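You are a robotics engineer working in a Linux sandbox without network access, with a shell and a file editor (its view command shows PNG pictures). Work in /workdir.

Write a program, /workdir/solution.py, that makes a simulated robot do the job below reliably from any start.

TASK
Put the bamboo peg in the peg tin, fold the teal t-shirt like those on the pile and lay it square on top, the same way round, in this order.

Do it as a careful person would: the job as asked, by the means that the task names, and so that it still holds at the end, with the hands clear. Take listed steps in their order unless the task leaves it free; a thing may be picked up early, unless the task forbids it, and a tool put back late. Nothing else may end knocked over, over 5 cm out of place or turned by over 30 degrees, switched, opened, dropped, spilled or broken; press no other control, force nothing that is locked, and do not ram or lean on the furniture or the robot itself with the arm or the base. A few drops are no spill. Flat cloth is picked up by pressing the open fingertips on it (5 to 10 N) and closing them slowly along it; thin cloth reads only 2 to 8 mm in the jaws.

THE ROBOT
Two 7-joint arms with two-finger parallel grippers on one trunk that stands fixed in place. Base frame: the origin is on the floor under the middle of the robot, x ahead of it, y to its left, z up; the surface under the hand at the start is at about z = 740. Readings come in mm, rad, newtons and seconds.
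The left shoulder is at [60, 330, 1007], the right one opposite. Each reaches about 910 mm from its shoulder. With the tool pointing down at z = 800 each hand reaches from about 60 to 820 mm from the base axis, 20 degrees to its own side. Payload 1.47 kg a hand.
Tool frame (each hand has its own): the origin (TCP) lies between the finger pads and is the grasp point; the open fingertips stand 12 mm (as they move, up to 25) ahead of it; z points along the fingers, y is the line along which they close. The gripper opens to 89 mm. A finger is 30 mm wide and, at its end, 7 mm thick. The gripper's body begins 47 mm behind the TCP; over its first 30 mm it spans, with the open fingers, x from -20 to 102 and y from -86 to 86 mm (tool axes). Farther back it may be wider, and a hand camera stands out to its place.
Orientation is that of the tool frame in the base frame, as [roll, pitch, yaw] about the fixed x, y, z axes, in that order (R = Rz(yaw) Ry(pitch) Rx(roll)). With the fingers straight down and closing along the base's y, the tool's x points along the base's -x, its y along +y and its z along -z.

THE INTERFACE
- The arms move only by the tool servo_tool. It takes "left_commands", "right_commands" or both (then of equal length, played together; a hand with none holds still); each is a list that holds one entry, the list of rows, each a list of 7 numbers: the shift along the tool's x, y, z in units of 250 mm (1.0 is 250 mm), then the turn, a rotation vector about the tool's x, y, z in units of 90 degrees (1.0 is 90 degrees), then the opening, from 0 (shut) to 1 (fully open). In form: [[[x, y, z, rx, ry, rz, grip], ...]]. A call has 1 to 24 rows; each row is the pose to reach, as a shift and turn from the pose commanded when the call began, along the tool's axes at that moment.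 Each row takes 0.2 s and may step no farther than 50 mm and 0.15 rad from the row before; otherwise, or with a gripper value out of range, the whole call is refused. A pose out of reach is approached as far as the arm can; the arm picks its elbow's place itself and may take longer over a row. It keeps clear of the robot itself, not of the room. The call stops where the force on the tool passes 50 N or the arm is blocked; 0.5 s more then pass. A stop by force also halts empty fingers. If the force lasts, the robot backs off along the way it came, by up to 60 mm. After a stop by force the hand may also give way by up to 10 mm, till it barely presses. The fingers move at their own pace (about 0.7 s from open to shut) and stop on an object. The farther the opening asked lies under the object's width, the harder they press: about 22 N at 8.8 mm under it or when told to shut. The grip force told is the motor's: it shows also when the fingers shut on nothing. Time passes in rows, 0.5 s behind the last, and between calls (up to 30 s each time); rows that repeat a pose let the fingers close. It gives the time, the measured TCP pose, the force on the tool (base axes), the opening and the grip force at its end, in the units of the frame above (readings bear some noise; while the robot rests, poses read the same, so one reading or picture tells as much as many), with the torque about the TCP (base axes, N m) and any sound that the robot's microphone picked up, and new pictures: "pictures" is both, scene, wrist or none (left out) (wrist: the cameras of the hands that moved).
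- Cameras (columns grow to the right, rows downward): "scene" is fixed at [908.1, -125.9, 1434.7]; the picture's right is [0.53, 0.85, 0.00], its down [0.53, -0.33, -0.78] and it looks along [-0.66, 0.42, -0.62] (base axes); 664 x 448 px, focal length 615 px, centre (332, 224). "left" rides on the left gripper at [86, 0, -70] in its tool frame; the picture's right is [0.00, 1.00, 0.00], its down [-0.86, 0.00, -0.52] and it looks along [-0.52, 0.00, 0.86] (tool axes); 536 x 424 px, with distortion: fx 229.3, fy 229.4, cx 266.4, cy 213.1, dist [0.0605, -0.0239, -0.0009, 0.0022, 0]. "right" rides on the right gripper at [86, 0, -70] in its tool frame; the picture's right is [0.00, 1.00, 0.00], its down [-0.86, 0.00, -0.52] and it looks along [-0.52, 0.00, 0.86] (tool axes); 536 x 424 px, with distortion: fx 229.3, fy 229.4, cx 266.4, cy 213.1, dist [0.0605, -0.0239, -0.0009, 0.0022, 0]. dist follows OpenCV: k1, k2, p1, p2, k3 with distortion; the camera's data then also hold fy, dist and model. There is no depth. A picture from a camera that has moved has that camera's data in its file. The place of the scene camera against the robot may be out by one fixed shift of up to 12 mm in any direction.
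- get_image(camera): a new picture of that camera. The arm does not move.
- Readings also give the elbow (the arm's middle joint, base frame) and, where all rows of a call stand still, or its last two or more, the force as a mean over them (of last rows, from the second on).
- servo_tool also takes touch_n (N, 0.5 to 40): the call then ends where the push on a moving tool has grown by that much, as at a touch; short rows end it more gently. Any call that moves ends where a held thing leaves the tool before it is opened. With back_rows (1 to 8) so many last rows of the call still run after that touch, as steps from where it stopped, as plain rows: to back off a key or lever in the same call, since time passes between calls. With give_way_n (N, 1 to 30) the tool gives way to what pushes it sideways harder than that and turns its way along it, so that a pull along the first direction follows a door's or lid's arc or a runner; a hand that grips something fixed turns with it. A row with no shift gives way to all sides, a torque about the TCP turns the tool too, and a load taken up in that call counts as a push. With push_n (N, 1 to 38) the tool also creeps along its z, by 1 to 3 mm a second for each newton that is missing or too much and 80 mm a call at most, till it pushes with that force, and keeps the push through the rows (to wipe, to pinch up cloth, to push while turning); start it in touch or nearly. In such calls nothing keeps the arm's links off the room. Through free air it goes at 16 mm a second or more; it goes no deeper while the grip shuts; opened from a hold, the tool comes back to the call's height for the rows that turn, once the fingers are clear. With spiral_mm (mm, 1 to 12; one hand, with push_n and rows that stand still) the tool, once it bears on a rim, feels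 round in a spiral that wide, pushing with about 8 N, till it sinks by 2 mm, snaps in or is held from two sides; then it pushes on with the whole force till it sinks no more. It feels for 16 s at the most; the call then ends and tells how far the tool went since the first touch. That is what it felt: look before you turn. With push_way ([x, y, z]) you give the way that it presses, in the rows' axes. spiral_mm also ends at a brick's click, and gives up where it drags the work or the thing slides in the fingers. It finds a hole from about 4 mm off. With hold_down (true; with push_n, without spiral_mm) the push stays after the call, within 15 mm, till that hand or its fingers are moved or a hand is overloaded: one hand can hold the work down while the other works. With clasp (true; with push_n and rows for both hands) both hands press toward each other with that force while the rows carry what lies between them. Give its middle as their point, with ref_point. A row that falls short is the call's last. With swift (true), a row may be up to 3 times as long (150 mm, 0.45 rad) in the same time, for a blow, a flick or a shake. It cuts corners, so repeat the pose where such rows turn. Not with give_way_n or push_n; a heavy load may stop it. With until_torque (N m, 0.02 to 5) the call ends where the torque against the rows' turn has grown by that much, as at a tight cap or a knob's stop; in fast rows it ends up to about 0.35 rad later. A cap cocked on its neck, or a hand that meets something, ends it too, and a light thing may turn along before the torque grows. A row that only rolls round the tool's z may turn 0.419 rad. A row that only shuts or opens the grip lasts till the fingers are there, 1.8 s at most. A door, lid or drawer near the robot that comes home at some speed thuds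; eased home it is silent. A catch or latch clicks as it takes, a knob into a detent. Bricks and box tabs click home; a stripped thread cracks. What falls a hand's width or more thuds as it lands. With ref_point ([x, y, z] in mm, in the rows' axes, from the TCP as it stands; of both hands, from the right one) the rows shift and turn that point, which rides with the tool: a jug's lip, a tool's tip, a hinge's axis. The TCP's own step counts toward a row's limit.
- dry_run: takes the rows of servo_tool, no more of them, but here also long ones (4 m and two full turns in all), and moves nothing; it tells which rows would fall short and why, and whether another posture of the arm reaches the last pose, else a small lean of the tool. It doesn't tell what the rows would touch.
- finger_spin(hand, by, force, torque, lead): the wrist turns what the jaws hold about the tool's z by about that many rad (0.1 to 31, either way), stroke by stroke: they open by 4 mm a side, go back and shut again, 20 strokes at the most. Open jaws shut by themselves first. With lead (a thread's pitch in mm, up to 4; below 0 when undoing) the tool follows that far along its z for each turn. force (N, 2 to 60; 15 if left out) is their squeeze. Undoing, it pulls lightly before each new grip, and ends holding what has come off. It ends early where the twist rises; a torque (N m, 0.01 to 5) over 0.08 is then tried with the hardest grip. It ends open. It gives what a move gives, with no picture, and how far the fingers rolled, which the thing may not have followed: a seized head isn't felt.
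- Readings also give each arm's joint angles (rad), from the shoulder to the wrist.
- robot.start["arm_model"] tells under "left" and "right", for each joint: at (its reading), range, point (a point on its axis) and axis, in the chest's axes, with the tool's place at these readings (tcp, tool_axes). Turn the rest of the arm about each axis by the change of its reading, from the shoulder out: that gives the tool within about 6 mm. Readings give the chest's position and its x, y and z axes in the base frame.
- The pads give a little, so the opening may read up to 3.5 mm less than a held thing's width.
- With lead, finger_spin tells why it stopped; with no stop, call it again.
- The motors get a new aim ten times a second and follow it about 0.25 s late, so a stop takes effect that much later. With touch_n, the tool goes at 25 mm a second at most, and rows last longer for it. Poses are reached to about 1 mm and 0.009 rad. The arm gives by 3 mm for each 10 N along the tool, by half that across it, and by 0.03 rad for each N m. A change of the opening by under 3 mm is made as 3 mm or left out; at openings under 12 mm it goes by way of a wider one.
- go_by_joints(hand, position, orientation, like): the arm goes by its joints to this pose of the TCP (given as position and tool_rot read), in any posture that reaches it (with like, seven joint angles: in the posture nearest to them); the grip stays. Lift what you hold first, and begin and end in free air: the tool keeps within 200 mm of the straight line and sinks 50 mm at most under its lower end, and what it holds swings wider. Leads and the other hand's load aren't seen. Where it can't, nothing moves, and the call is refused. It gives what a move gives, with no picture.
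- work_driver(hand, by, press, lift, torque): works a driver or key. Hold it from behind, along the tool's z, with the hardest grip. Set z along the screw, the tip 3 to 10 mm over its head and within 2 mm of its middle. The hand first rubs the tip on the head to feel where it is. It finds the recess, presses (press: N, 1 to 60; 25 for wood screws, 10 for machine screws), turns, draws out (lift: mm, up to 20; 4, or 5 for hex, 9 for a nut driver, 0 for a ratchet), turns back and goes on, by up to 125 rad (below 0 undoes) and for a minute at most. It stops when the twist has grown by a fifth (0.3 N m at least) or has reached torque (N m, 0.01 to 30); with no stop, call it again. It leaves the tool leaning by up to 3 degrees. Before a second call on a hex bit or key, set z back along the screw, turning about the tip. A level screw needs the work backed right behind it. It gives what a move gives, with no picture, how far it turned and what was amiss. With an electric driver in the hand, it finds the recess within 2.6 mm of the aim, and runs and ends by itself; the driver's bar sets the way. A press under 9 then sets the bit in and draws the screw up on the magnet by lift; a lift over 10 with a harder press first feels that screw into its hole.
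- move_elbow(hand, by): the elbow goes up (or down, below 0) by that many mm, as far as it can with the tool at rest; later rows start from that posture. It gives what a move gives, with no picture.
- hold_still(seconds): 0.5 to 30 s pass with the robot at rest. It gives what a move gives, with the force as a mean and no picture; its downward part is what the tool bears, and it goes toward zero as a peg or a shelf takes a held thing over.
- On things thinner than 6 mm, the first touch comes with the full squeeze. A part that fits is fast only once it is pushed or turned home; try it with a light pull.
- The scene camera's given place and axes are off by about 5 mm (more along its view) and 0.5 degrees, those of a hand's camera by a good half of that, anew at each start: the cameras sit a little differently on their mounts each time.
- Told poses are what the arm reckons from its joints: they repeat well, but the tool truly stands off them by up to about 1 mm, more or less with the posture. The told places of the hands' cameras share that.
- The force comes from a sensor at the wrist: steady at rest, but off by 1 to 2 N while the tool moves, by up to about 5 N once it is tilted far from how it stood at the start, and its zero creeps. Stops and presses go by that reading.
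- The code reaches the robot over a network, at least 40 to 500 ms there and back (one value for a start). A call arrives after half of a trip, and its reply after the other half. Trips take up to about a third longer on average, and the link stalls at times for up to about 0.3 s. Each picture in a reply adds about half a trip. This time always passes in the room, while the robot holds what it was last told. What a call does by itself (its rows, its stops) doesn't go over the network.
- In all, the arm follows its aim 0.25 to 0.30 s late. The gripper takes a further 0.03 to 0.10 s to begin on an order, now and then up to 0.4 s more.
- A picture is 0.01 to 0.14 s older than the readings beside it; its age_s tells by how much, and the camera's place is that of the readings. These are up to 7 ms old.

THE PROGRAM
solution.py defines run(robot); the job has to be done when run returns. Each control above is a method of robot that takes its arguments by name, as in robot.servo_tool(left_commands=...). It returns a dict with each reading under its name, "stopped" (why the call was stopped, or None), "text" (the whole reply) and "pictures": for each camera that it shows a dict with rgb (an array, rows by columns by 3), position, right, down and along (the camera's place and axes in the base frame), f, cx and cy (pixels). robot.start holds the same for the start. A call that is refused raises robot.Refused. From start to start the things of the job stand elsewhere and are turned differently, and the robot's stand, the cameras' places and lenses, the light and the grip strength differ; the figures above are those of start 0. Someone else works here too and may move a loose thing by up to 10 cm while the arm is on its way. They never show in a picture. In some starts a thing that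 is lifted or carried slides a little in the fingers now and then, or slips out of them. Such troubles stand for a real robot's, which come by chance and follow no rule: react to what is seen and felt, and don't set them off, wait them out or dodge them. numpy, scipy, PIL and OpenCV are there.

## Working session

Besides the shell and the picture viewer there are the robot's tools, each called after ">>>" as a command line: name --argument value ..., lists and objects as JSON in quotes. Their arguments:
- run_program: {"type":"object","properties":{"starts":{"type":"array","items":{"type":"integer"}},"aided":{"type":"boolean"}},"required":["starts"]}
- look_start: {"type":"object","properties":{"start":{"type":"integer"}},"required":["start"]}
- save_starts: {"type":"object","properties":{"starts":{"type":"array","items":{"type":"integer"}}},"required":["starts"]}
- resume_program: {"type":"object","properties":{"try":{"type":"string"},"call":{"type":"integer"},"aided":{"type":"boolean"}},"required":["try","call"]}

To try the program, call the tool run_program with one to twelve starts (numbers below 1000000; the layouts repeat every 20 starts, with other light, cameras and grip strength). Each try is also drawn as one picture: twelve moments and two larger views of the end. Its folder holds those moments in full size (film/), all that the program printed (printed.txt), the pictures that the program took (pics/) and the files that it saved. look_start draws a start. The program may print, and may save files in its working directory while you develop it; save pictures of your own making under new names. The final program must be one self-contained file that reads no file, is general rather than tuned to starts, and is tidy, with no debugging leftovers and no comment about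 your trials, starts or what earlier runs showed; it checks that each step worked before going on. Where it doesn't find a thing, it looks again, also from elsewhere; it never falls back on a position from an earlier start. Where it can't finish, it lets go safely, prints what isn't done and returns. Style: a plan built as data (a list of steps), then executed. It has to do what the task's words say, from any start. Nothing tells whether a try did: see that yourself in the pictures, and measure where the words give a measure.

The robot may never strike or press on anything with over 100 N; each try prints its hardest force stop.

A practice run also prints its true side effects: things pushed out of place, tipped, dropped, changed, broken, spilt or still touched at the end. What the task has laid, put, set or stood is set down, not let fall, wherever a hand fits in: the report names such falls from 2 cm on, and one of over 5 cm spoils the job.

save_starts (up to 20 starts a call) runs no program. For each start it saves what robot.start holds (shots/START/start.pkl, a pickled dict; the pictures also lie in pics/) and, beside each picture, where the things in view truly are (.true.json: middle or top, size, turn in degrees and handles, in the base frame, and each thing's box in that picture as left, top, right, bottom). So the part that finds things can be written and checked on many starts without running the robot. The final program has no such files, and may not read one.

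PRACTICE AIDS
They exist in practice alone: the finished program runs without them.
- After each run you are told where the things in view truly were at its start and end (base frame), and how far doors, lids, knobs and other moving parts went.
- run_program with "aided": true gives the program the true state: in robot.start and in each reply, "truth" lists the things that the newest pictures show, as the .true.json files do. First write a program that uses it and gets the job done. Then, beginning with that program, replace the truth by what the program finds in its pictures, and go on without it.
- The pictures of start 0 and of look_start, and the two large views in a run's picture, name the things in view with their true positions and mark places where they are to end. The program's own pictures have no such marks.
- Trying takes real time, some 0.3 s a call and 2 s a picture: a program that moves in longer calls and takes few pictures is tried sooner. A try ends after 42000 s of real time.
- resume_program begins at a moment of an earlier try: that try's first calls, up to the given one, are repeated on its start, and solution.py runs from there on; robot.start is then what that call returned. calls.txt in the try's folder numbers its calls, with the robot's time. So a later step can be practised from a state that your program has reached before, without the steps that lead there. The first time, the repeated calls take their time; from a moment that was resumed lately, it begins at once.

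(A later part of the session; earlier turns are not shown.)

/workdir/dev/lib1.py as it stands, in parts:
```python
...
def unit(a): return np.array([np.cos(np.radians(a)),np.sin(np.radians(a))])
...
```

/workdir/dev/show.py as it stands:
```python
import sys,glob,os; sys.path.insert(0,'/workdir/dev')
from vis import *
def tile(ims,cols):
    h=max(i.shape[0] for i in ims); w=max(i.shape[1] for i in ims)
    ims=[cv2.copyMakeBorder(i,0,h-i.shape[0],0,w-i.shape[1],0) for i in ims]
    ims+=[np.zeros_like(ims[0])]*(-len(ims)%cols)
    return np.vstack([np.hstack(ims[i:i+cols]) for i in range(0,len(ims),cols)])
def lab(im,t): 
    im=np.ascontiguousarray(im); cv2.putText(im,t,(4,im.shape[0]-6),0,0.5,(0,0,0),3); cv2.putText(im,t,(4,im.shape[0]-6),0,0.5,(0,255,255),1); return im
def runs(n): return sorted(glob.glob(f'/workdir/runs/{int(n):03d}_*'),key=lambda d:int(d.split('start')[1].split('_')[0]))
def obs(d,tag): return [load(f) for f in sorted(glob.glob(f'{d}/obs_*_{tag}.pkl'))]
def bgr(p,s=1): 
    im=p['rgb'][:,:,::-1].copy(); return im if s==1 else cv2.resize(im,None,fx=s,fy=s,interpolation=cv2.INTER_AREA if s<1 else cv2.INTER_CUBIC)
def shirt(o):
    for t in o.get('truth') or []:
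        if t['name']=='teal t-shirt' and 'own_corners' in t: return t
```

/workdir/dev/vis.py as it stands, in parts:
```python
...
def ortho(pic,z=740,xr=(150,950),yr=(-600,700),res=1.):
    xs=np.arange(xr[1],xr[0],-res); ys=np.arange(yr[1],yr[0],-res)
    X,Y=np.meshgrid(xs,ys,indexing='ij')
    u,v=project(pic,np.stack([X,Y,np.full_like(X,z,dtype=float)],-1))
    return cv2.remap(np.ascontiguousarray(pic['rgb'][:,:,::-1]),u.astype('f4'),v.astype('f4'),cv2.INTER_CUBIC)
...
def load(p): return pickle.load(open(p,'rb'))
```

```bash
cd /workdir; for d in runs/005*; do echo $d $(grep -E '^[0-9]' $d/log.txt | tail -1 | cut -c1-40); grep -B1 -E '!!' $d/log.txt | cut -c1-200 | head -4; done; grep -v obs runs/005_start5/log.txt | cut -c1-140
```

```text
runs/005_start16 47 [final] t=151.9 wall=3194 l:[400, 56,
32 [rel3] t=106.2 wall=2215 l:[430, 428, 1050] F[0.0, 0.0, -0.5] w88.7 r:[682, -77, 766] F[-0.1, -0.2, 0.0] w40.3 
    !! right hand out of reach, approached as far as the arm can: row 4 (row 4: the arm is stretched; short by 8.0 mm and 0.0 rad)
--
33 [look3] t=107.9 wall=2233 l:[430, 429, 1052] F[0.0, 0.0, -0.5] w88.7 r:[681, -79, 799] F[0.7, 0.0, 0.0] w40.3 
runs/005_start19 47 [final] t=163.0 wall=3432 l:[400, 193
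36 [half] t=130.1 wall=2849 l:[352, 175, 793] F[0.1, -0.1, -0.1] w0.0 r:[349, 43, 768] F[-0.1, -0.3, 2.1] w3.6 
    !! left hand out of reach, approached as far as the arm can: row 12 (row 12: joint 3, 7 at its end (1 is at the shoulder); short by 24.0 mm and 0.035 rad)
runs/005_start2 47 [final] t=152.0 wall=3188 l:[399, 65,
runs/005_start22 47 [final] t=155.4 wall=2617 l:[399, 65,
45 [place] t=150.2 wall=2606 l:[401, 180, 980] F[-0.7, 0.6, -0.2] w88.7 r:[304, -371, 855] F[-0.2, 0.1, 0.1] w0.0 
    !! right hand out of reach, approached as far as the arm can: row 12 (row 12: joint 2, 4 at its end (1 is at the shoulder); short by 5.0 mm and 0.017 rad)
runs/005_start24 45 [final] t=168.3 wall=3521 l:[401, 199
36 [half] t=134.2 wall=2613 l:[296, 189, 825] F[0.1, -0.2, 0.3] w2.4 r:[285, 29, 803] F[0.2, -0.3, 0.1] w2.7 
    !! left hand out of reach, approached as far as the arm can: row 11 (row 11: the arm would meet the robot's body; short by 22.0 mm and 0.017 rad)
runs/005_start25 47 [final] t=164.8 wall=3118 l:[401, 25,
36 [half] t=130.2 wall=2571 l:[291, 118, 804] F[-0.5, 0.5, -0.1] w2.4 r:[284, -16, 767] F[0.1, -0.6, -0.6] w4.0 
    !! left hand out of reach, approached as far as the arm can: row 15 (row 15: joint 3, 7 at its end (1 is at the shoulder); short by 38.0 mm and 0.035 rad)
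runs/005_start29 47 [final] t=178.1 wall=2836 l:[401, 34,
45 [place] t=171.9 wall=2820 l:[400, 181, 980] F[0.1, -0.3, 0.0] w88.7 r:[293, -390, 868] F[-0.3, 0.4, 1.2] w0.0 
    !! right hand out of reach, approached as far as the arm can: row 12 (row 12: joint 2, 4 at its end (1 is at the shoulder); short by 21.0 mm and 0.035 rad)
runs/005_start36 47 [final] t=163.8 wall=2981 l:[400, 56,
45 [place] t=159.2 wall=2968 l:[400, 180, 980] F[0.5, 0.5, 0.3] w88.9 r:[324, -312, 856] F[-1.0, -0.1, 0.0] w0.0 
    !! right hand out of reach, approached as far as the arm can: row 12 (row 12: joint 4 at its end (1 is at the shoulder); short by 9.0 mm and 0.017 rad)
runs/005_start39 47 [final] t=154.9 wall=3196 l:[400, 192
36 [half] t=121.3 wall=2421 l:[308, 176, 788] F[-0.3, 0.7, 0.3] w3.1 r:[305, 45, 768] F[0.4, -0.8, 0.2] w3.5 
    !! left hand out of reach, approached as far as the arm can: row 12 (row 12: joint 4, 7 at its end (1 is at the shoulder); short by 21.0 mm and 0.017 rad)
--
37 [rel4] t=123.7 wall=2475 l:[306, 175, 794] F[-0.5, 0.6, 0.2] w39.9 r:[290, 45, 783] F[0.2, -0.3, -0.1] w39.5 
runs/005_start4 45 [final] t=158.6 wall=3427 l:[537, -10
36 [half] t=128.8 wall=2653 l:[323, 175, 780] F[-0.1, 1.5, 0.3] w3.2 r:[321, 43, 767] F[-0.5, -0.2, 0.3] w4.0 
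    !! left hand out of reach, approached as far as the arm can: row 12 (row 12: the arm would meet the robot's body; short by 12.0 mm and 0.017 rad)
--
37 [rel4] t=131.5 wall=2717 l:[307, 176, 806] F[-0.1, 1.5, 0.4] w40.0 r:[301, 44, 827] F[-0.3, -0.3, 0.1] w40.0 
runs/005_start5 47 [final] t=159.9 wall=3028 l:[399, 25,
37 [rel4] t=127.8 wall=2607 l:[292, 116, 787] F[-0.3, -0.4, -0.8] w39.6 r:[287, -19, 828] F[-0.1, -0.7, -0.6] w40.0 
    !! left hand out of reach, approached as far as the arm can: row 5 (row 5: joint 1 at its end (1 is at the shoulder); short by 43.0 mm and 0.0 rad)
runs/005_start9 47 [final] t=165.4 wall=3084 l:[399, 34,
('diag', 'corner', 'x', 'collar')
1 [survey] t=3.1 wall=10 l:[431, 330, 1169] F[-0.7, 0.4, -0.8] w88.9 r:[430, -200, 1170] F[0.2, -0.4, -0.4] w88.9 
2 [turn] t=8.9 wall=23 l:[446, 110, 1015] F[-0.2, 0.1, -0.2] w49.0 r:[430, -292, 1121] F[0.3, -0.1, 0.1] w88.9 
3 [turn] t=11.7 wall=33 l:[452, 18, 949] F[0.0, 0.0, -0.1] w49.0 r:[429, -330, 1100] F[-0.1, -0.1, -0.2] w88.9 
4 [rview] t=14.6 wall=39 l:[452, 18, 949] F[0.0, -0.1, -0.3] w49.0 r:[431, -340, 1141] F[-0.6, -1.1, -0.4] w88.9 
5 [heap_pre] t=16.5 wall=57 l:[453, 18, 755] F[-0.1, -0.1, -0.1] w49.0 r:[431, -340, 1141] F[-1.2, -0.5, -0.4] w88.9 
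6 [heap_close] t=21.4 wall=200 l:[453, 17, 742] F[-0.9, -0.1, 5.8] w4.3 r:[431, -340, 1141] F[-1.0, -0.6, -0.3] w88.9 
7 [lift] t=26.7 wall=324 l:[430, 24, 1466] F[-3.4, 0.8, -4.8] w4.3 r:[431, -340, 1141] F[-1.0, -0.9, -0.3] w88.9 
9 [in] t=30.6 wall=453 l:[430, 24, 1466] F[-3.4, 0.8, -4.9] w4.3 r:[386, 66, 1009] F[-1.1, -0.9, -0.8] w70.9 
10 [close] t=33.6 wall=589 l:[430, 24, 1466] F[-3.5, 0.9, -5.0] w4.3 r:[385, 67, 1009] F[-1.1, -1.0, -0.7] w2.5 
11 [spread] t=36.4 wall=714 l:[429, 255, 1200] F[-1.4, -0.8, -1.8] w4.3 r:[431, -154, 1201] F[-0.6, 1.5, -0.3] w2.5 
12 [lay1] t=41.6 wall=933 l:[289, 262, 763] F[-0.8, -1.7, -0.4] w4.3 r:[288, -162, 762] F[-0.5, 1.3, -0.3] w2.5 
13 [rel1] t=43.6 wall=980 l:[290, 277, 822] F[-0.3, -0.1, -0.5] w39.6 r:[290, -177, 822] F[-0.1, -0.3, 0.0] w40.3 
14 [look1] t=49.3 wall=991 l:[425, 279, 1072] F[-0.2, -0.5, -0.1] w88.9 r:[424, -83, 1110] F[0.2, -0.1, -0.2] w88.9 
15 [look1] t=50.3 wall=996 l:[430, 280, 1080] F[-0.1, -0.5, -0.2] w88.9 r:[430, -80, 1120] F[0.2, -0.2, -0.6] w88.9 
16 [hem_pre] t=54.1 wall=1026 l:[540, 232, 751] F[-0.3, -0.2, -0.3] w54.7 r:[572, -44, 750] F[0.2, -0.4, -0.4] w54.7 
17 [hem_close] t=62.8 wall=1265 l:[543, 231, 743] F[0.8, -1.6, 7.2] w6.1 r:[573, -43, 741] F[-0.8, -0.5, 6.3] w4.0 
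18 [hemup] t=66.3 wall=1355 l:[260, 189, 1197] F[-1.1, -1.0, -0.8] w4.7 r:[257, -87, 1194] F[-0.1, 1.5, -0.7] w4.0 
19 [lay2] t=70.9 wall=1454 l:[650, 187, 751] F[-0.3, -1.6, -0.2] w4.7 r:[648, -88, 752] F[0.0, 0.6, -0.3] w4.0 
20 [hemin] t=73.2 wall=1514 l:[648, 120, 759] F[-0.8, 0.4, -1.2] w4.3 r:[648, -20, 758] F[-0.6, -0.7, 0.0] w4.0 
21 [rel2] t=76.0 wall=1563 l:[667, 120, 817] F[-0.7, 0.2, -1.3] w31.7 r:[668, -21, 818] F[-0.6, -0.7, 0.1] w31.3 
22 [look2] t=79.7 wall=1571 l:[431, 279, 1080] F[-0.2, -0.3, -0.1] w88.6 r:[431, -80, 1120] F[-0.4, -0.2, -0.5] w88.9 
23 [oversleeve] t=81.8 wall=1575 l:[404, 191, 850] F[-0.5, -0.1, -0.2] w53.6 r:[429, -330, 1050] F[-0.1, -0.3, -0.2] w88.9 
24 [sleeve_pre] t=83.5 wall=1588 l:[406, 190, 750] F[-0.3, -0.3, -0.2] w53.6 r:[429, -330, 1050] F[0.0, -0.4, -0.4] w88.9 
25 [sleeve_close] t=87.2 wall=1693 l:[408, 188, 743] F[-0.1, 0.4, 7.2] w6.5 r:[429, -330, 1050] F[0.0, -0.4, -0.3] w88.9 
26 [sleevein] t=90.8 wall=1825 l:[403, 120, 759] F[0.2, -1.5, 0.5] w6.5 r:[429, -330, 1050] F[-0.1, -0.3, -0.3] w88.9 
27 [rel3] t=93.1 wall=1895 l:[402, 99, 819] F[-0.4, -1.4, 0.2] w40.3 r:[429, -330, 1050] F[-0.2, -0.4, 0.0] w88.9 
28 [oversleeve] t=95.8 wall=1915 l:[430, 431, 1051] F[-0.5, 0.0, -0.1] w88.9 r:[364, -53, 850] F[0.1, -0.1, -0.1] w53.6 
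29 [sleeve_pre] t=98.2 wall=1934 l:[430, 431, 1051] F[-0.6, -0.1, -0.2] w88.9 r:[366, -55, 752] F[-0.1, -0.3, -0.2] w53.6 
30 [sleeve_close] t=101.9 wall=2046 l:[430, 431, 1051] F[-0.4, -0.2, -0.1] w88.9 r:[368, -54, 743] F[0.8, -0.6, 6.3] w6.5 
31 [sleevein] t=104.7 wall=2141 l:[430, 431, 1051] F[-0.7, 0.0, -0.2] w88.9 r:[363, -56, 758] F[0.6, -0.3, -0.6] w6.5 
32 [rel3] t=107.0 wall=2181 l:[430, 431, 1051] F[-0.7, -0.1, -0.2] w88.9 r:[362, -36, 818] F[0.6, -0.9, -1.3] w40.3 
33 [look3] t=109.2 wall=2187 l:[432, 280, 1081] F[0.0, 0.1, -0.1] w88.9 r:[431, -79, 1120] F[0.5, -0.6, -0.7] w88.9 
34 [end_pre] t=112.3 wall=2199 l:[643, 119, 756] F[-0.5, 0.6, -0.5] w49.0 r:[646, -22, 756] F[-0.1, -0.4, -0.3] w49.0 
35 [end_close] t=120.4 wall=2411 l:[644, 114, 745] F[-1.8, 0.3, 7.4] w2.9 r:[647, -18, 744] F[-2.2, -0.6, 7.9] w3.2 
36 [half] t=125.7 wall=2564 l:[307, 117, 768] F[-0.4, -0.4, -0.8] w2.5 r:[307, -19, 768] F[0.0, -0.8, -0.3] w3.2 
37 [rel4] t=127.8 wall=2607 l:[292, 116, 787] F[-0.3, -0.4, -0.8] w39.6 r:[287, -19, 828] F[-0.1, -0.7, -0.6] w40.0 
    !! left hand out of reach, approached as far as the arm can: row 5 (row 5: joint 1 at its end (1 is at the shoulder); short by 43.0 mm a
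38 [look4] t=131.9 wall=2615 l:[380, 280, 1080] F[-0.5, -0.1, 0.1] w88.9 r:[379, -78, 1120] F[0.0, -0.5, -0.4] w88.9 
39 [overpacket] t=135.1 wall=2620 l:[429, 380, 1080] F[-0.5, -0.3, -0.3] w88.9 r:[293, 49, 849] F[0.0, -0.3, -0.4] w52.9 
40 [packet_pre] t=136.6 wall=2622 l:[429, 380, 1080] F[-0.5, 0.0, -0.2] w88.9 r:[290, 51, 766] F[0.1, -0.3, -0.3] w52.9 
41 [packet_close] t=140.6 wall=2686 l:[429, 380, 1080] F[-0.6, 0.0, -0.2] w88.9 r:[291, 53, 742] F[-0.7, 1.0, 7.4] w2.2 
42 [packetup] t=143.5 wall=2751 l:[429, 380, 1080] F[-0.6, -0.1, -0.2] w88.9 r:[420, 52, 1035] F[-0.1, 0.0, -0.6] w2.2 
43 [watch] t=146.2 wall=2793 l:[401, 181, 980] F[-1.4, 0.8, -1.2] w88.9 r:[420, 52, 1035] F[0.3, -0.4, -0.7] w2.2 
44 [overpile] t=150.2 wall=2883 l:[401, 181, 980] F[-1.5, 1.0, -1.1] w88.9 r:[326, -435, 1008] F[0.1, 0.1, -0.2] w2.2 
45 [place] t=154.0 wall=2969 l:[401, 181, 980] F[-1.2, 0.6, -1.1] w88.9 r:[529, -329, 803] F[0.4, -0.3, -1.0] w2.2 
46 [rel5] t=155.9 wall=3014 l:[401, 181, 980] F[-1.3, 0.8, -1.1] w88.9 r:[555, -315, 864] F[0.6, -0.4, -1.5] w40.0 
47 [final] t=159.9 wall=3028 l:[399, 25, 999] F[-1.2, 1.0, -0.9] w88.9 r:[501, -374, 1030] F[0.3, -0.6, 0.1] w88.9 
```

```bash
cd /workdir; cat >> dev/show.py <<'E'
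def stage(n,tags,cam='right',xr=(180,720),half=270,res=2.0,cols=6,out='v/a.jpg',only=None,z=745):
    ims=[]
    for tag in tags:
      for d in runs(n):
        s=int(d.split('start')[1].split('_')[0])
        if only and s not in only: continue
        o=obs(d,tag)
        if not o: ims.append(lab(np.zeros((50,50,3),'u1'),str(s))); continue
        o=o[-1]; t=shirt(o); c=t['centre'][1] if t else 50; yr=(int(c-half),int(c+half))
        im=ortho(o['pictures'][cam],z=z,xr=xr,yr=yr,res=res)
        if t:
            for k,p in enumerate(t['own_corners']+[t['neck']]): cv2.putText(im,'HHSSN'[k],(int((yr[1]-p[1])/res)-4,int((xr[1]-p[0])/res)+4),0,0.35,(0,0,255),1)
        ims.append(lab(im,f'{s} {tag}'))
    cv2.imwrite(out,tile(ims,cols))
E
python3 -c "
import sys; sys.path.insert(0,'dev')
from show import *
stage(5,['look1','look2','look3'])"; grep -E -A1 'look1|hem_close|hemup|lay2|hemin|look2' runs/005_start{5,25,9}/log.txt | grep obs | cut -c6-150
```

```text
005_start5/log.txt-      obs 10 own [[585, -56, 746], [552, 244, 744], [284, 301, 756], [272, -173, 754]] neck [349.0, 65.0, 746.0] open 0.73 top
005_start5/log.txt-      obs 11 own [[575, -42, 751], [547, 235, 749], [294, 302, 756], [283, -170, 754]] neck [359.0, 68.0, 746.0] open 0.67 top
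005_start5/log.txt-      obs 12 own [[261, -86, 1203], [265, 193, 1202], [219, 229, 909], [225, -94, 868]] neck [199.0, 70.0, 819.0] open 0.19 to
005_start5/log.txt-      obs 13 own [[648, -87, 762], [653, 191, 758], [380, 210, 751], [344, -72, 741]] neck [253.0, 60.0, 742.0] open 0.84 top 
005_start5/log.txt-      obs 14 own [[648, -24, 767], [652, 127, 763], [397, 207, 750], [357, -69, 741]] neck [265.0, 60.0, 742.0] open 0.72 top 
005_start5/log.txt-      obs 16 own [[676, -32, 744], [670, 125, 746], [397, 207, 750], [357, -70, 741]] neck [264.0, 60.0, 742.0] open 0.79 top 
005_start25/log.txt-      obs 10 own [[353, -174, 742], [507, 93, 747], [305, 303, 750], [277, -170, 752]] neck [348.0, 71.0, 746.0] open 0.46 to
005_start25/log.txt-      obs 11 own [[345, -176, 748], [500, 88, 750], [304, 303, 748], [296, -170, 753]] neck [363.0, 70.0, 746.0] open 0.46 to
005_start25/log.txt-      obs 12 own [[262, -82, 1201], [262, 180, 1204], [260, 226, 883], [204, -113, 881]] neck [219.0, 59.0, 797.0] open 0.21 
005_start25/log.txt-      obs 13 own [[647, -86, 755], [647, 179, 758], [379, 227, 752], [355, -130, 747]] neck [253.0, 72.0, 742.0] open 0.84 to
005_start25/log.txt-      obs 14 own [[648, -52, 756], [647, 146, 763], [390, 226, 752], [361, -133, 749]] neck [261.0, 73.0, 742.0] open 0.78 to
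005_start25/log.txt-      obs 16 own [[690, -50, 742], [672, 176, 743], [389, 227, 751], [361, -133, 748]] neck [261.0, 73.0, 742.0] open 0.85 to
005_start9/log.txt-      obs 10 own [[269, -189, 742], [451, 38, 750], [278, 260, 772], [569, -37, 748]] neck [480.0, 209.0, 742.0] open 0.65 top
005_start9/log.txt-      obs 11 own [[271, -179, 742], [450, 30, 752], [273, 251, 745], [567, -48, 746]] neck [484.0, 188.0, 742.0] open 0.63 top
005_start9/log.txt-      obs 12 own [[272, -58, 1190], [270, 156, 1204], [180, 200, 877], [278, -105, 852]] neck [236.0, 80.0, 783.0] open 0.17 t
005_start9/log.txt-      obs 13 own [[660, -56, 749], [657, 154, 764], [344, 260, 755], [352, -119, 747]] neck [288.0, 63.0, 742.0] open 0.76 top
005_start9/log.txt-      obs 14 own [[660, -50, 758], [656, 156, 771], [345, 261, 755], [357, -122, 747]] neck [287.0, 58.0, 742.0] open 0.77 top
005_start9/log.txt-      obs 16 own [[688, -51, 754], [666, 164, 745], [345, 261, 755], [357, -122, 747]] neck [287.0, 58.0, 742.0] open 0.79 top
```

View /workdir/v/a.jpg

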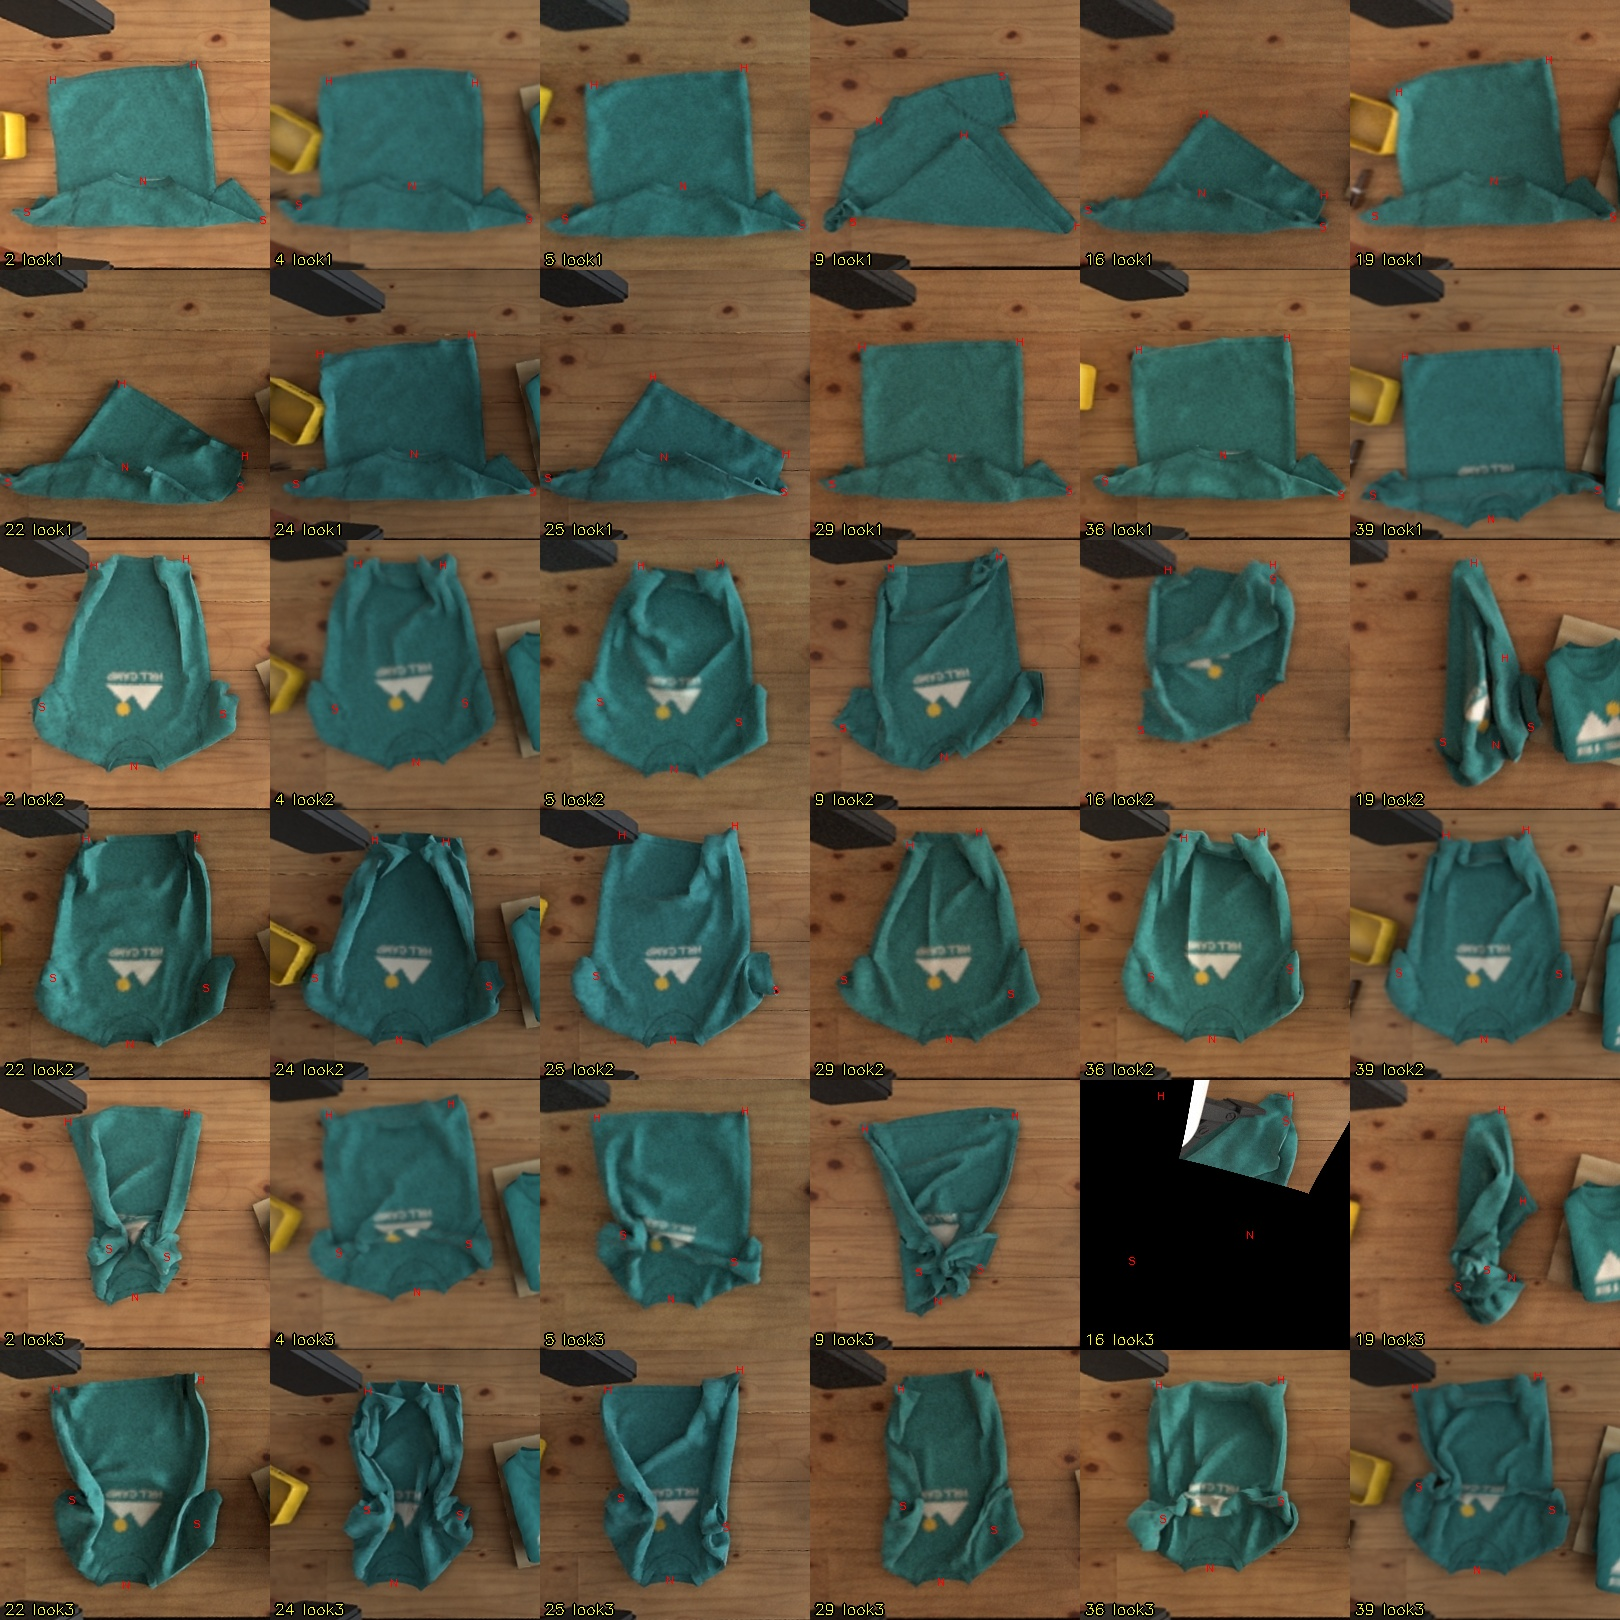

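```bash
cd /workdir; cat >> dev/show.py <<'E'
def seq(d,items,s=0.6,cols=5,out='v/a.jpg'):
    ims=[]
    for f in sorted(glob.glob(f'{d}/obs_*.pkl')):
        tag=os.path.basename(f)[8:-4]
        for t,c in items:
            if t==tag:
                o=load(f)
                for cam in c.split():
                    if cam in o['pictures']:
                        im=bgr(o['pictures'][cam]); im=cv2.resize(im,(int(536*s),int(424*s)),interpolation=cv2.INTER_AREA)
                        ims.append(lab(im,f"{d.split('start')[1]} {os.path.basename(f)[5:7]} {tag} {cam}"))
    if out: cv2.imwrite(out,tile(ims,cols))
    return ims
E
python3 -c "
import sys; sys.path.insert(0,'dev')
from show import *
it=[('hem_close','left'),('hemup','scene right'),('lay2','scene'),('hemin','scene left'),('rel2','left'),('sleevein','scene')]
ims=[]
for s in (4,5): ims+=seq(f'runs/005_start{s}',it,s=0.75,out=None)[:8]
cv2.imwrite('v/a.jpg',tile(ims,4))
np.set_printoptions(precision=2,suppress=True,linewidth=200)
for f in sorted(glob.glob('runs/005_start5/obs*'))[::2]:
    o=load(f); print(f[-20:],np.array(o['left_joint angles']),np.array(o['right_joint angles']))
"
```

```text
5/obs_000_survey.pkl [-2.24 -0.74  1.35  1.07  0.55  2.45  2.48] [ 0.2   0.25  0.06  1.04  0.13  2.26 -2.82]
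s_002_heap_close.pkl [-1.66 -0.62  2.3   2.08  0.7   0.74 -1.38] [-0.2  -0.08 -0.43  1.87  0.87  1.98  1.04]
s_004_hang_right.pkl [-1.24  0.7   2.23  1.5   0.33  0.97 -0.83] [-0.2  -0.08 -0.43  1.87  0.87  1.98  1.04]
t5/obs_006_close.pkl [-1.23  0.71  2.23  1.49  0.33  0.98 -0.82] [ 0.31 -0.17  0.18  2.49  1.74  1.06  0.85]
rt5/obs_008_lay1.pkl [-2.46  0.5   2.5   3.06 -0.41  0.52 -1.1 ] [ 0.38 -0.26  0.28  2.94  0.36  0.42  1.9 ]
t5/obs_010_look1.pkl [-2.32  0.39  2.65  1.97 -0.26  1.55  1.94] [ 0.25  0.04  0.44  1.48 -0.15  1.74  2.25]
t5/obs_012_hemup.pkl [-2.07  0.41  2.71  1.63  0.07  2.16  1.51] [ 0.12 -0.22  0.45  1.5   0.31  2.13  1.46]
t5/obs_014_hemin.pkl [-2.46 -0.69  2.64  1.8   1.15  0.73  0.21] [-0.12  0.81  0.61  1.76 -0.16  0.37  1.18]
t5/obs_016_look2.pkl [-2.07  0.45  2.47  1.96 -0.35  1.58  2.03] [ 0.04  0.04  0.66  1.49 -0.16  1.74  2.25]
obs_018_sleevein.pkl [-1.66 -0.45  2.37  2.21 -0.02  0.9   2.56] [-0.24 -0.38  0.2   2.1   0.07  1.42  1.5 ]
020_sleeve_close.pkl [-1.97  0.81  2.18  2.01 -0.64  1.66  2.16] [ 0.    0.27  0.69  2.45 -0.37  0.51  2.84]
rt5/obs_022_rel3.pkl [-1.97  0.81  2.18  2.01 -0.64  1.66  2.16] [ 0.51  0.33  0.44  2.02 -0.41  1.23  3.  ]
bs_024_end_close.pkl [-0.39  0.97  0.88  1.61 -0.67  0.85  2.23] [ 0.24  0.85  0.26  1.44 -0.01  0.78  1.98]
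rt5/obs_026_rel4.pkl [ 3.06  0.9  -1.67  3.    1.7   0.5   1.41] [ 0.22 -0.41  0.93  2.89  0.12  0.14  2.64]
028_packet_close.pkl [ 1.95  0.55 -2.38  1.98  0.37  1.58  1.07] [ 0.46  0.34  0.55  2.33 -0.34  0.54  2.84]
t5/obs_030_watch.pkl [ 2.22  0.7  -2.32  2.36  0.91  1.51  1.15] [ 0.32  0.19  0.56  1.58 -0.1   1.41  2.46]
t5/obs_032_place.pkl [ 2.22  0.7  -2.32  2.36  0.91  1.51  1.15] [ 0.16  0.68 -0.06  1.51 -0.18  1.53  1.25]
t5/obs_034_final.pkl [ 2.26  0.78 -2.05  2.13  1.03  1.48  1.51] [ 0.02 -0.42 -0.22  2.33  0.24  0.89 -0.81]
```

View /workdir/v/a.jpg

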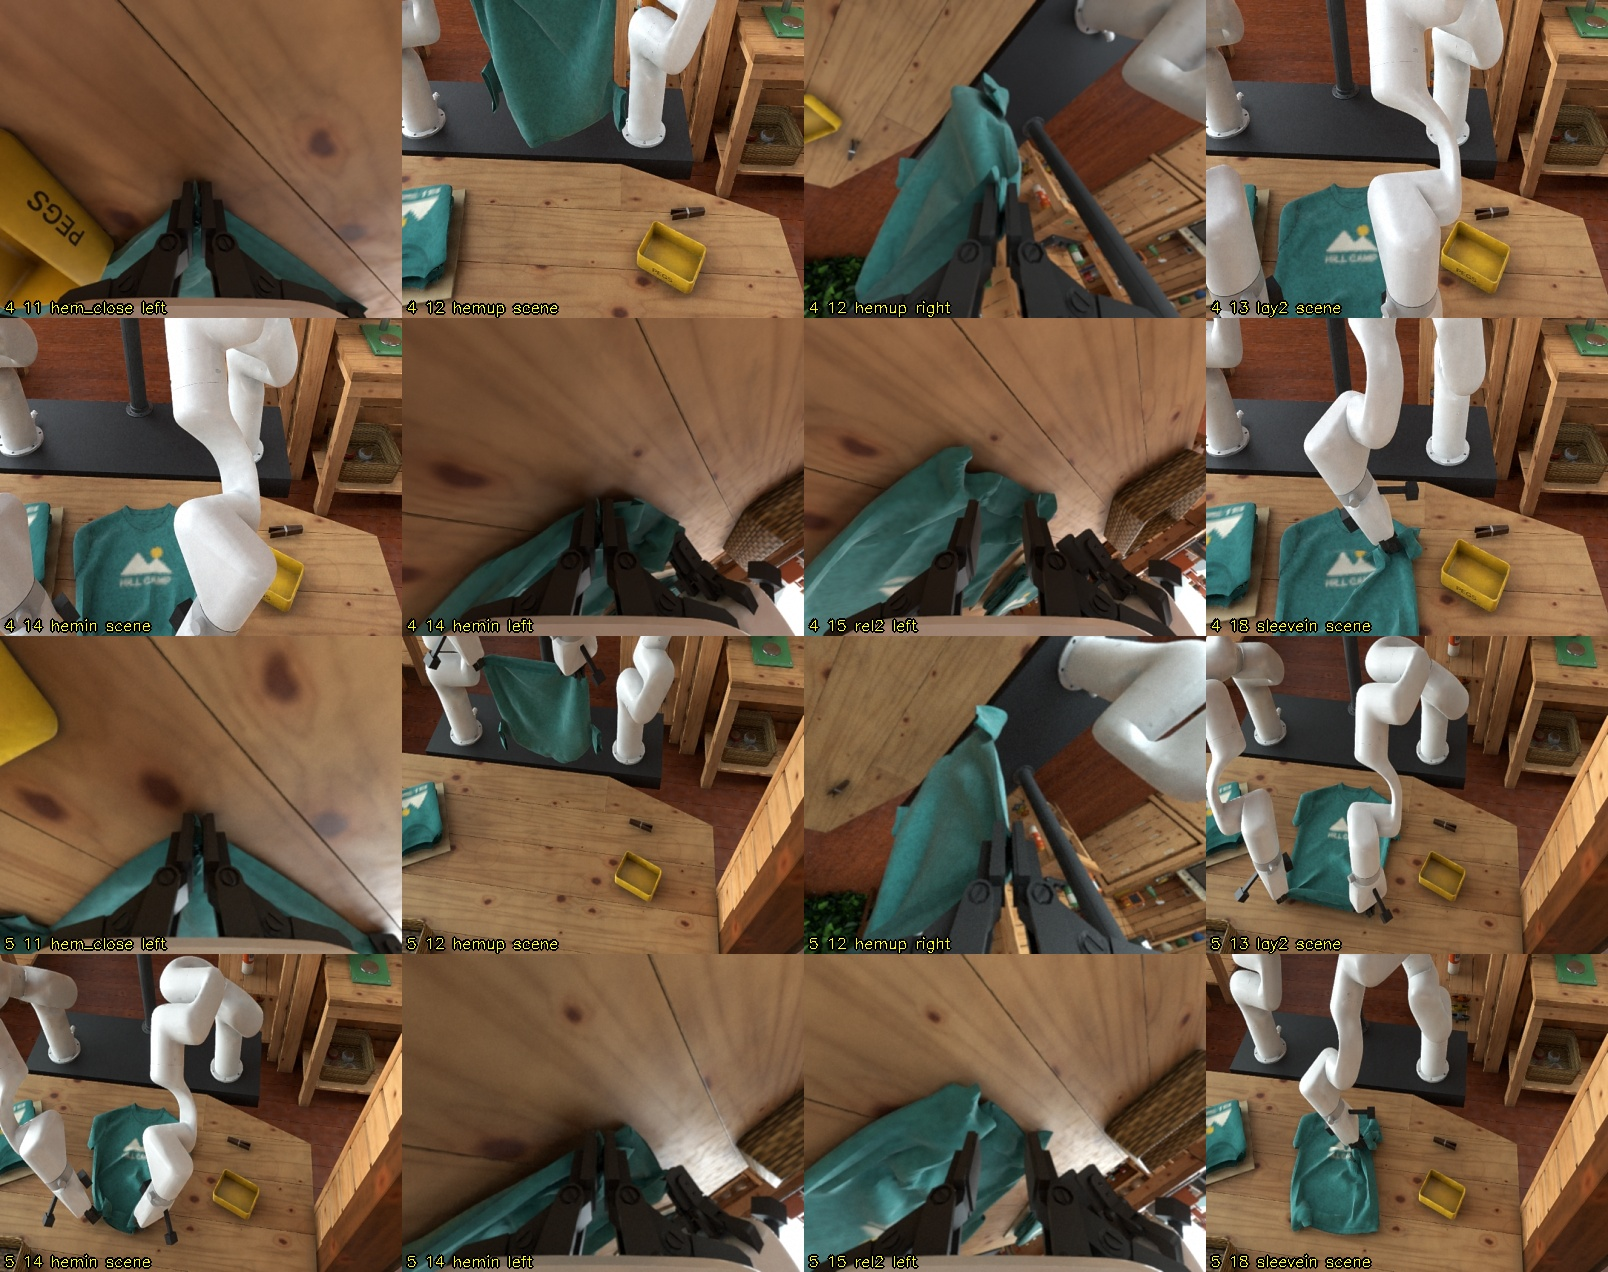

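```bash
cd /workdir; cat > dev/see.py <<'E'
from scipy import ndimage, optimize
CLEAR_ROWS=238
RES=2.0; X0,X1,Y0,Y1=150.,870.,-640.,640.
GX,GY=np.meshgrid(np.arange(X0,X1,RES),np.arange(Y0,Y1,RES),indexing='ij')
HALF=np.array([(13,0),(10,30),(0,52),(9,64),(28,110),(56,165),(110,253),(200,207),(183,163),(428,163),(428,0)],float)
OUTLINE=np.vstack([HALF,HALF[-2:0:-1]*[1,-1]])
def project(pic,P):
    d=np.asarray(P,float)-pic['position']; z=d@pic['along']; ok=z>1; z=np.maximum(z,1)
    x,y=d@pic['right']/z,d@pic['down']/z
    k1,k2,p1,p2,k3=pic.get('dist',np.zeros(5)); r2=x*x+y*y; g=1+r2*(k1+r2*(k2+r2*k3)); ok&=r2<3
    u=pic['f']*(x*g+2*p1*x*y+p2*(r2+2*x*x))+pic['cx']; v=pic.get('fy',pic['f'])*(y*g+p1*(r2+2*y*y)+2*p2*x*y)+pic['cy']
    return np.where(ok,u,-1e4),np.where(ok,v,-1e4)
def rays(pic,uv):
    K=np.array([[pic['f'],0,pic['cx']],[0,pic.get('fy',pic['f']),pic['cy']],[0,0,1]])
    n=cv2.undistortPoints(np.asarray(uv,float).reshape(-1,1,2),K,np.asarray(pic.get('dist',np.zeros(5)),float))[:,0]
    d=n[:,:1]*pic['right']+n[:,1:]*pic['down']+pic['along']
    return d/np.linalg.norm(d,axis=1,keepdims=True)
def mosaic(pics,z):
    rgb=np.zeros(GX.shape+(3,),np.float32); best=np.full(GX.shape,np.inf)
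    for pic in pics:
        u,v=project(pic,np.dstack([GX,GY,np.full(GX.shape,z)]))
        slant=np.hypot(GX-pic['position'][0],GY-pic['position'][1])
        use=(u>1)&(u<pic['rgb'].shape[1]-2)&(v>1)&(v<CLEAR_ROWS)&(slant<best)
        rgb[use]=cv2.remap(pic['rgb'],u.astype('f4'),v.astype('f4'),cv2.INTER_LINEAR)[use]; best[use]=slant[use]
    return rgb,np.isfinite(best)
def tealness(rgb):
    r,g,b=np.moveaxis(cv2.GaussianBlur(rgb.astype(np.float32),(0,0),0.8),-1,0)
    return (np.minimum(g,1.2*b)-r)/(r+g+b+60)
def cloth_mask(rgb):
    t=tealness(rgb); lab,n=ndimage.label(t>0.02); core=np.unique(lab[ndimage.binary_erosion(t>0.10)])
    m=np.isin(lab,core[core>0])&ndimage.binary_dilation(t>0.07,iterations=2)
    return m
def cells(xy): return (np.asarray(xy,float)-[X0,Y0])/RES
def fill(poly):
    m=np.zeros(GX.shape,np.uint8); cv2.fillPoly(m,[np.round(cells(poly)[:,::-1]*8).astype(np.int32)],1,shift=3); return m>0
def contour(mask):
    c=max(cv2.findContours(mask.astype(np.uint8),cv2.RETR_EXTERNAL,cv2.CHAIN_APPROX_NONE)[0],key=len)[:,0,::-1]
    return ndimage.gaussian_filter1d(c*RES+[X0,Y0],1.0,axis=0,mode='wrap')
def shirt_mask(pics,pile,z=746.):
    rgb,seen=mosaic(pics,z); teal=cloth_mask(rgb)
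    if pile is not None: teal&=~pile
    r,g,b=np.moveaxis(rgb,-1,0); pale=(b>0.75*r)&(r>1.5*np.median(r[teal]))&seen
    m=ndimage.binary_opening(ndimage.binary_fill_holes(teal|(pale&ndimage.binary_closing(teal,iterations=12))))
    lab,n=ndimage.label(m); m=lab==1+np.argmax(np.bincount(lab.ravel())[1:])
    inner=ndimage.binary_erosion(m,iterations=3)
    return m,inner&~teal&(r>1.5*np.median(r[teal])),rgb
def place(pose,st):
    st=np.asarray(st,float); return pose[:2]+st[...,:1]*unit(pose[2])+st[...,1:]*unit(pose[2]+90)
def folded(fold,p):
    if fold is None: return p
    n=unit(fold[0]); return p-2*np.maximum(p@n-fold[1],0)[...,None]*n
def dense(poly,step):
    poly=np.vstack([poly,poly[:1]]); s=np.r_[0,np.cumsum(np.linalg.norm(np.diff(poly,axis=0),axis=1))]; t=np.arange(0,s[-1],step)
    return np.c_[np.interp(t,s,poly[:,0]),np.interp(t,s,poly[:,1])]
def fit_shirt(mask):
    """Pose of the flat template, folded along at most one line, that best covers the mask."""
    edge=contour(mask); mid=edge.mean(0); N=200; res=4.; org=mid-N*res/2
    def draw(*polys,res=res):
        m=np.zeros((int(N*4/res),)*2,np.uint8)
        for p in polys: cv2.fillPoly(m,[np.round((p-org)/res*16).astype(np.int32)],1,shift=4)
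        return m
    pts=dense(OUTLINE,6.)
    def model(x,r):
        p=place(x[:3],pts)
        if len(x)==3: return draw(p,res=r)
        n=unit(x[3]); d=p@n-x[4]-mid@n
        return draw(p-np.maximum(d,0)[:,None]*n,p-(d+np.maximum(d,0))[:,None]*n,res=r)
    seen={r:draw(edge,res=r) for r in (4.,2.)}
    def miss(x,r=4.): return cv2.countNonZero(model(x,r)^seen[r])/cv2.countNonZero(seen[r])
    hull=cv2.approxPolyDP(cv2.convexHull(edge.astype(np.float32)),7,True)[:,0].astype(float)
    sides=np.roll(hull,-1,0)-hull; L=np.linalg.norm(sides,axis=1); lines=[None]
    for i in np.argsort(-L)[:3]:
        n=np.array([sides[i,1],-sides[i,0]])/L[i]; n*=np.sign((hull[i]-mid)@n)
        if L[i]>150: lines.append([np.degrees(np.arctan2(n[1],n[0])),(hull[i]-mid)@n+4])
    seeds=[]
    for line in lines:
        polys=[edge] if line is None else [edge,edge-2*(((edge-mid)@unit(line[0]))-line[1])[:,None]*unit(line[0])]
        area=np.pad(cv2.resize(draw(*polys).astype(np.float32),None,fx=.5,fy=.5,interpolation=cv2.INTER_AREA),25); found=[]
        for a in range(0,360,8):
            p=place(np.array([0,0,a]),OUTLINE); lo=p.min(0); t=np.zeros(tuple((np.ptp(p,axis=0)[::-1]/8+2).astype(int)),np.float32)
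            cv2.fillPoly(t,[np.round((p-lo)*2).astype(np.int32)],1,shift=4)
            c=cv2.matchTemplate(area,t,cv2.TM_CCORR); j,i=np.nonzero((c==ndimage.maximum_filter(c,3))&(c>0.97*c.max()))
            for k in np.linspace(0,len(i)-1,min(len(i),8)).astype(int):
                x=np.r_[org+(np.array([i[k],j[k]])-25)*8+2-lo,a,line or []]; found.append((miss(x),x))
        seeds+=sorted(found,key=lambda f:f[0])[:5]
    def polish(x,r,step,n):
        o=optimize.minimize(miss,x,args=(r,),method='Nelder-Mead',options=dict(initial_simplex=np.vstack([x,x+np.diag([1,1,.4,.3,.6][:len(x)])*step]),maxfev=n,xatol=.3,fatol=1e-4))
        return o.fun+0.008*(len(x)>3),o.x
    best=sorted((polish(x,4.,12,160) for _,x in sorted(seeds,key=lambda f:f[0])[:10]),key=lambda f:f[0])[:2]
    err,x=min((polish(x,2.,5,200) for _,x in best),key=lambda f:f[0])
    return err,x[:3],(None if len(x)==3 else np.array([x[3],x[4]+mid@unit(x[3])]))
def hanging_tips(pic,top):
    """Rays to the downward tips of the cloth that hangs from `top`, with their heights in its plane."""
    lab,n=ndimage.label(ndimage.binary_closing(cloth_mask(pic['rgb']),iterations=2))
    u,v=project(pic,top-np.arange(60,330,10)[:,None]*[0,0,1]); line=np.zeros(lab.shape,np.uint8)
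    cv2.polylines(line,[np.c_[u,v][u>-1e3].astype(np.int32)],False,1,30); ids=lab[(line>0)&(lab>0)]
    if not len(ids): return []
    c=max(cv2.findContours((lab==np.bincount(ids).argmax()).astype(np.uint8),cv2.RETR_EXTERNAL,cv2.CHAIN_APPROX_NONE)[0],key=len)[:,0]
    d=rays(pic,ndimage.gaussian_filter1d(c.astype(float),1.2,axis=0,mode='wrap')); n=np.r_[top[:2]-pic['position'][:2],0]
    p=pic['position']+d*(n@n/(d@n))[:,None]; z=p[:,2]
    k=np.nonzero((z==ndimage.minimum_filter1d(z,41,mode='wrap'))&(z<z.min()+70))[0]
    return [(d[i],p[i]) for i in k[np.argsort(z[k])]]
def meet(o1,d1,o2,d2):
    t=np.linalg.lstsq(np.c_[d1,-d2],o2-o1,rcond=None)[0]; a,b=o1+t[0]*d1,o2+t[1]*d2
    return (a+b)/2,np.linalg.norm(a-b)
E
cat > /tmp/a.py <<'E'
import sys,time; sys.path.insert(0,'dev')
import show
from show import tile,lab,obs,runs,shirt,bgr
exec(open('dev/lib1.py').read()); exec(open('dev/see.py').read())
def view(rgb,edge,pose,fold,txt):
    im=np.ascontiguousarray(rgb[:,:,::-1].astype('u1'))
    cv2.polylines(im,[np.round(cells(edge)[:,::-1]).astype('i4')],True,(255,255,255),1)
    for p in folded(fold,place(pose,dense(OUTLINE,8))): cv2.circle(im,tuple(np.round(cells(p)[::-1]).astype(int)),1,(0,0,255),-1)
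    c=int(cells(edge.mean(0))[1]); return lab(im[:290,max(0,c-160):c+160][::-1,::-1],txt)
ims=[]
for tag in ('look1','look2'):
  for d in runs(5)[:12 if tag=='look1' else 3]:
    o=obs(d,tag)[-1]; pl=[t for t in obs(d,'survey')[0]['truth'] if t['name']=='shirt board'][0]
    pile=fill(place(np.r_[pl['centre'][:2],pl['yaw']+90],[(-130,-115),(130,-115),(130,115),(-130,115)]))
    t=time.time(); m,pr,rgb=shirt_mask([o['pictures']['left'],o['pictures']['right']],pile); t1=time.time(); e,pose,fold=fit_shirt(m)
    ims.append(view(rgb,contour(m),pose,fold,f"{d[-2:]} {e:.3f} pr{pr.sum()} {t1-t:.1f} {time.time()-t1:.1f}s"))
cv2.imwrite('v/a.jpg',tile(ims,5))
for d in runs(5)[:6]:
    o=obs(d,'hang_right')[0]; top=np.array(o['left_position'])+[0,-24,0]
    print([np.round(p) for _,p in hanging_tips(o['pictures']['right'],top)],shirt(o)['own_corners'][0],shirt(o)['own_corners'][3])
E
python3 /tmp/a.py
```

```text
Traceback (most recent call last):
  File "/tmp/a.py", line 13, in <module>
    o=obs(d,tag)[-1]; pl=[t for t in obs(d,'survey')[0]['truth'] if t['name']=='shirt board'][0]
                         ~~~~~~~~~~~~~~~~~~~~~~~~~~~~~~~~~~~~~~~~~~~~~~~~~~~~~~~~~~~~~~~~~~~~^^^
IndexError: list index out of range
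```

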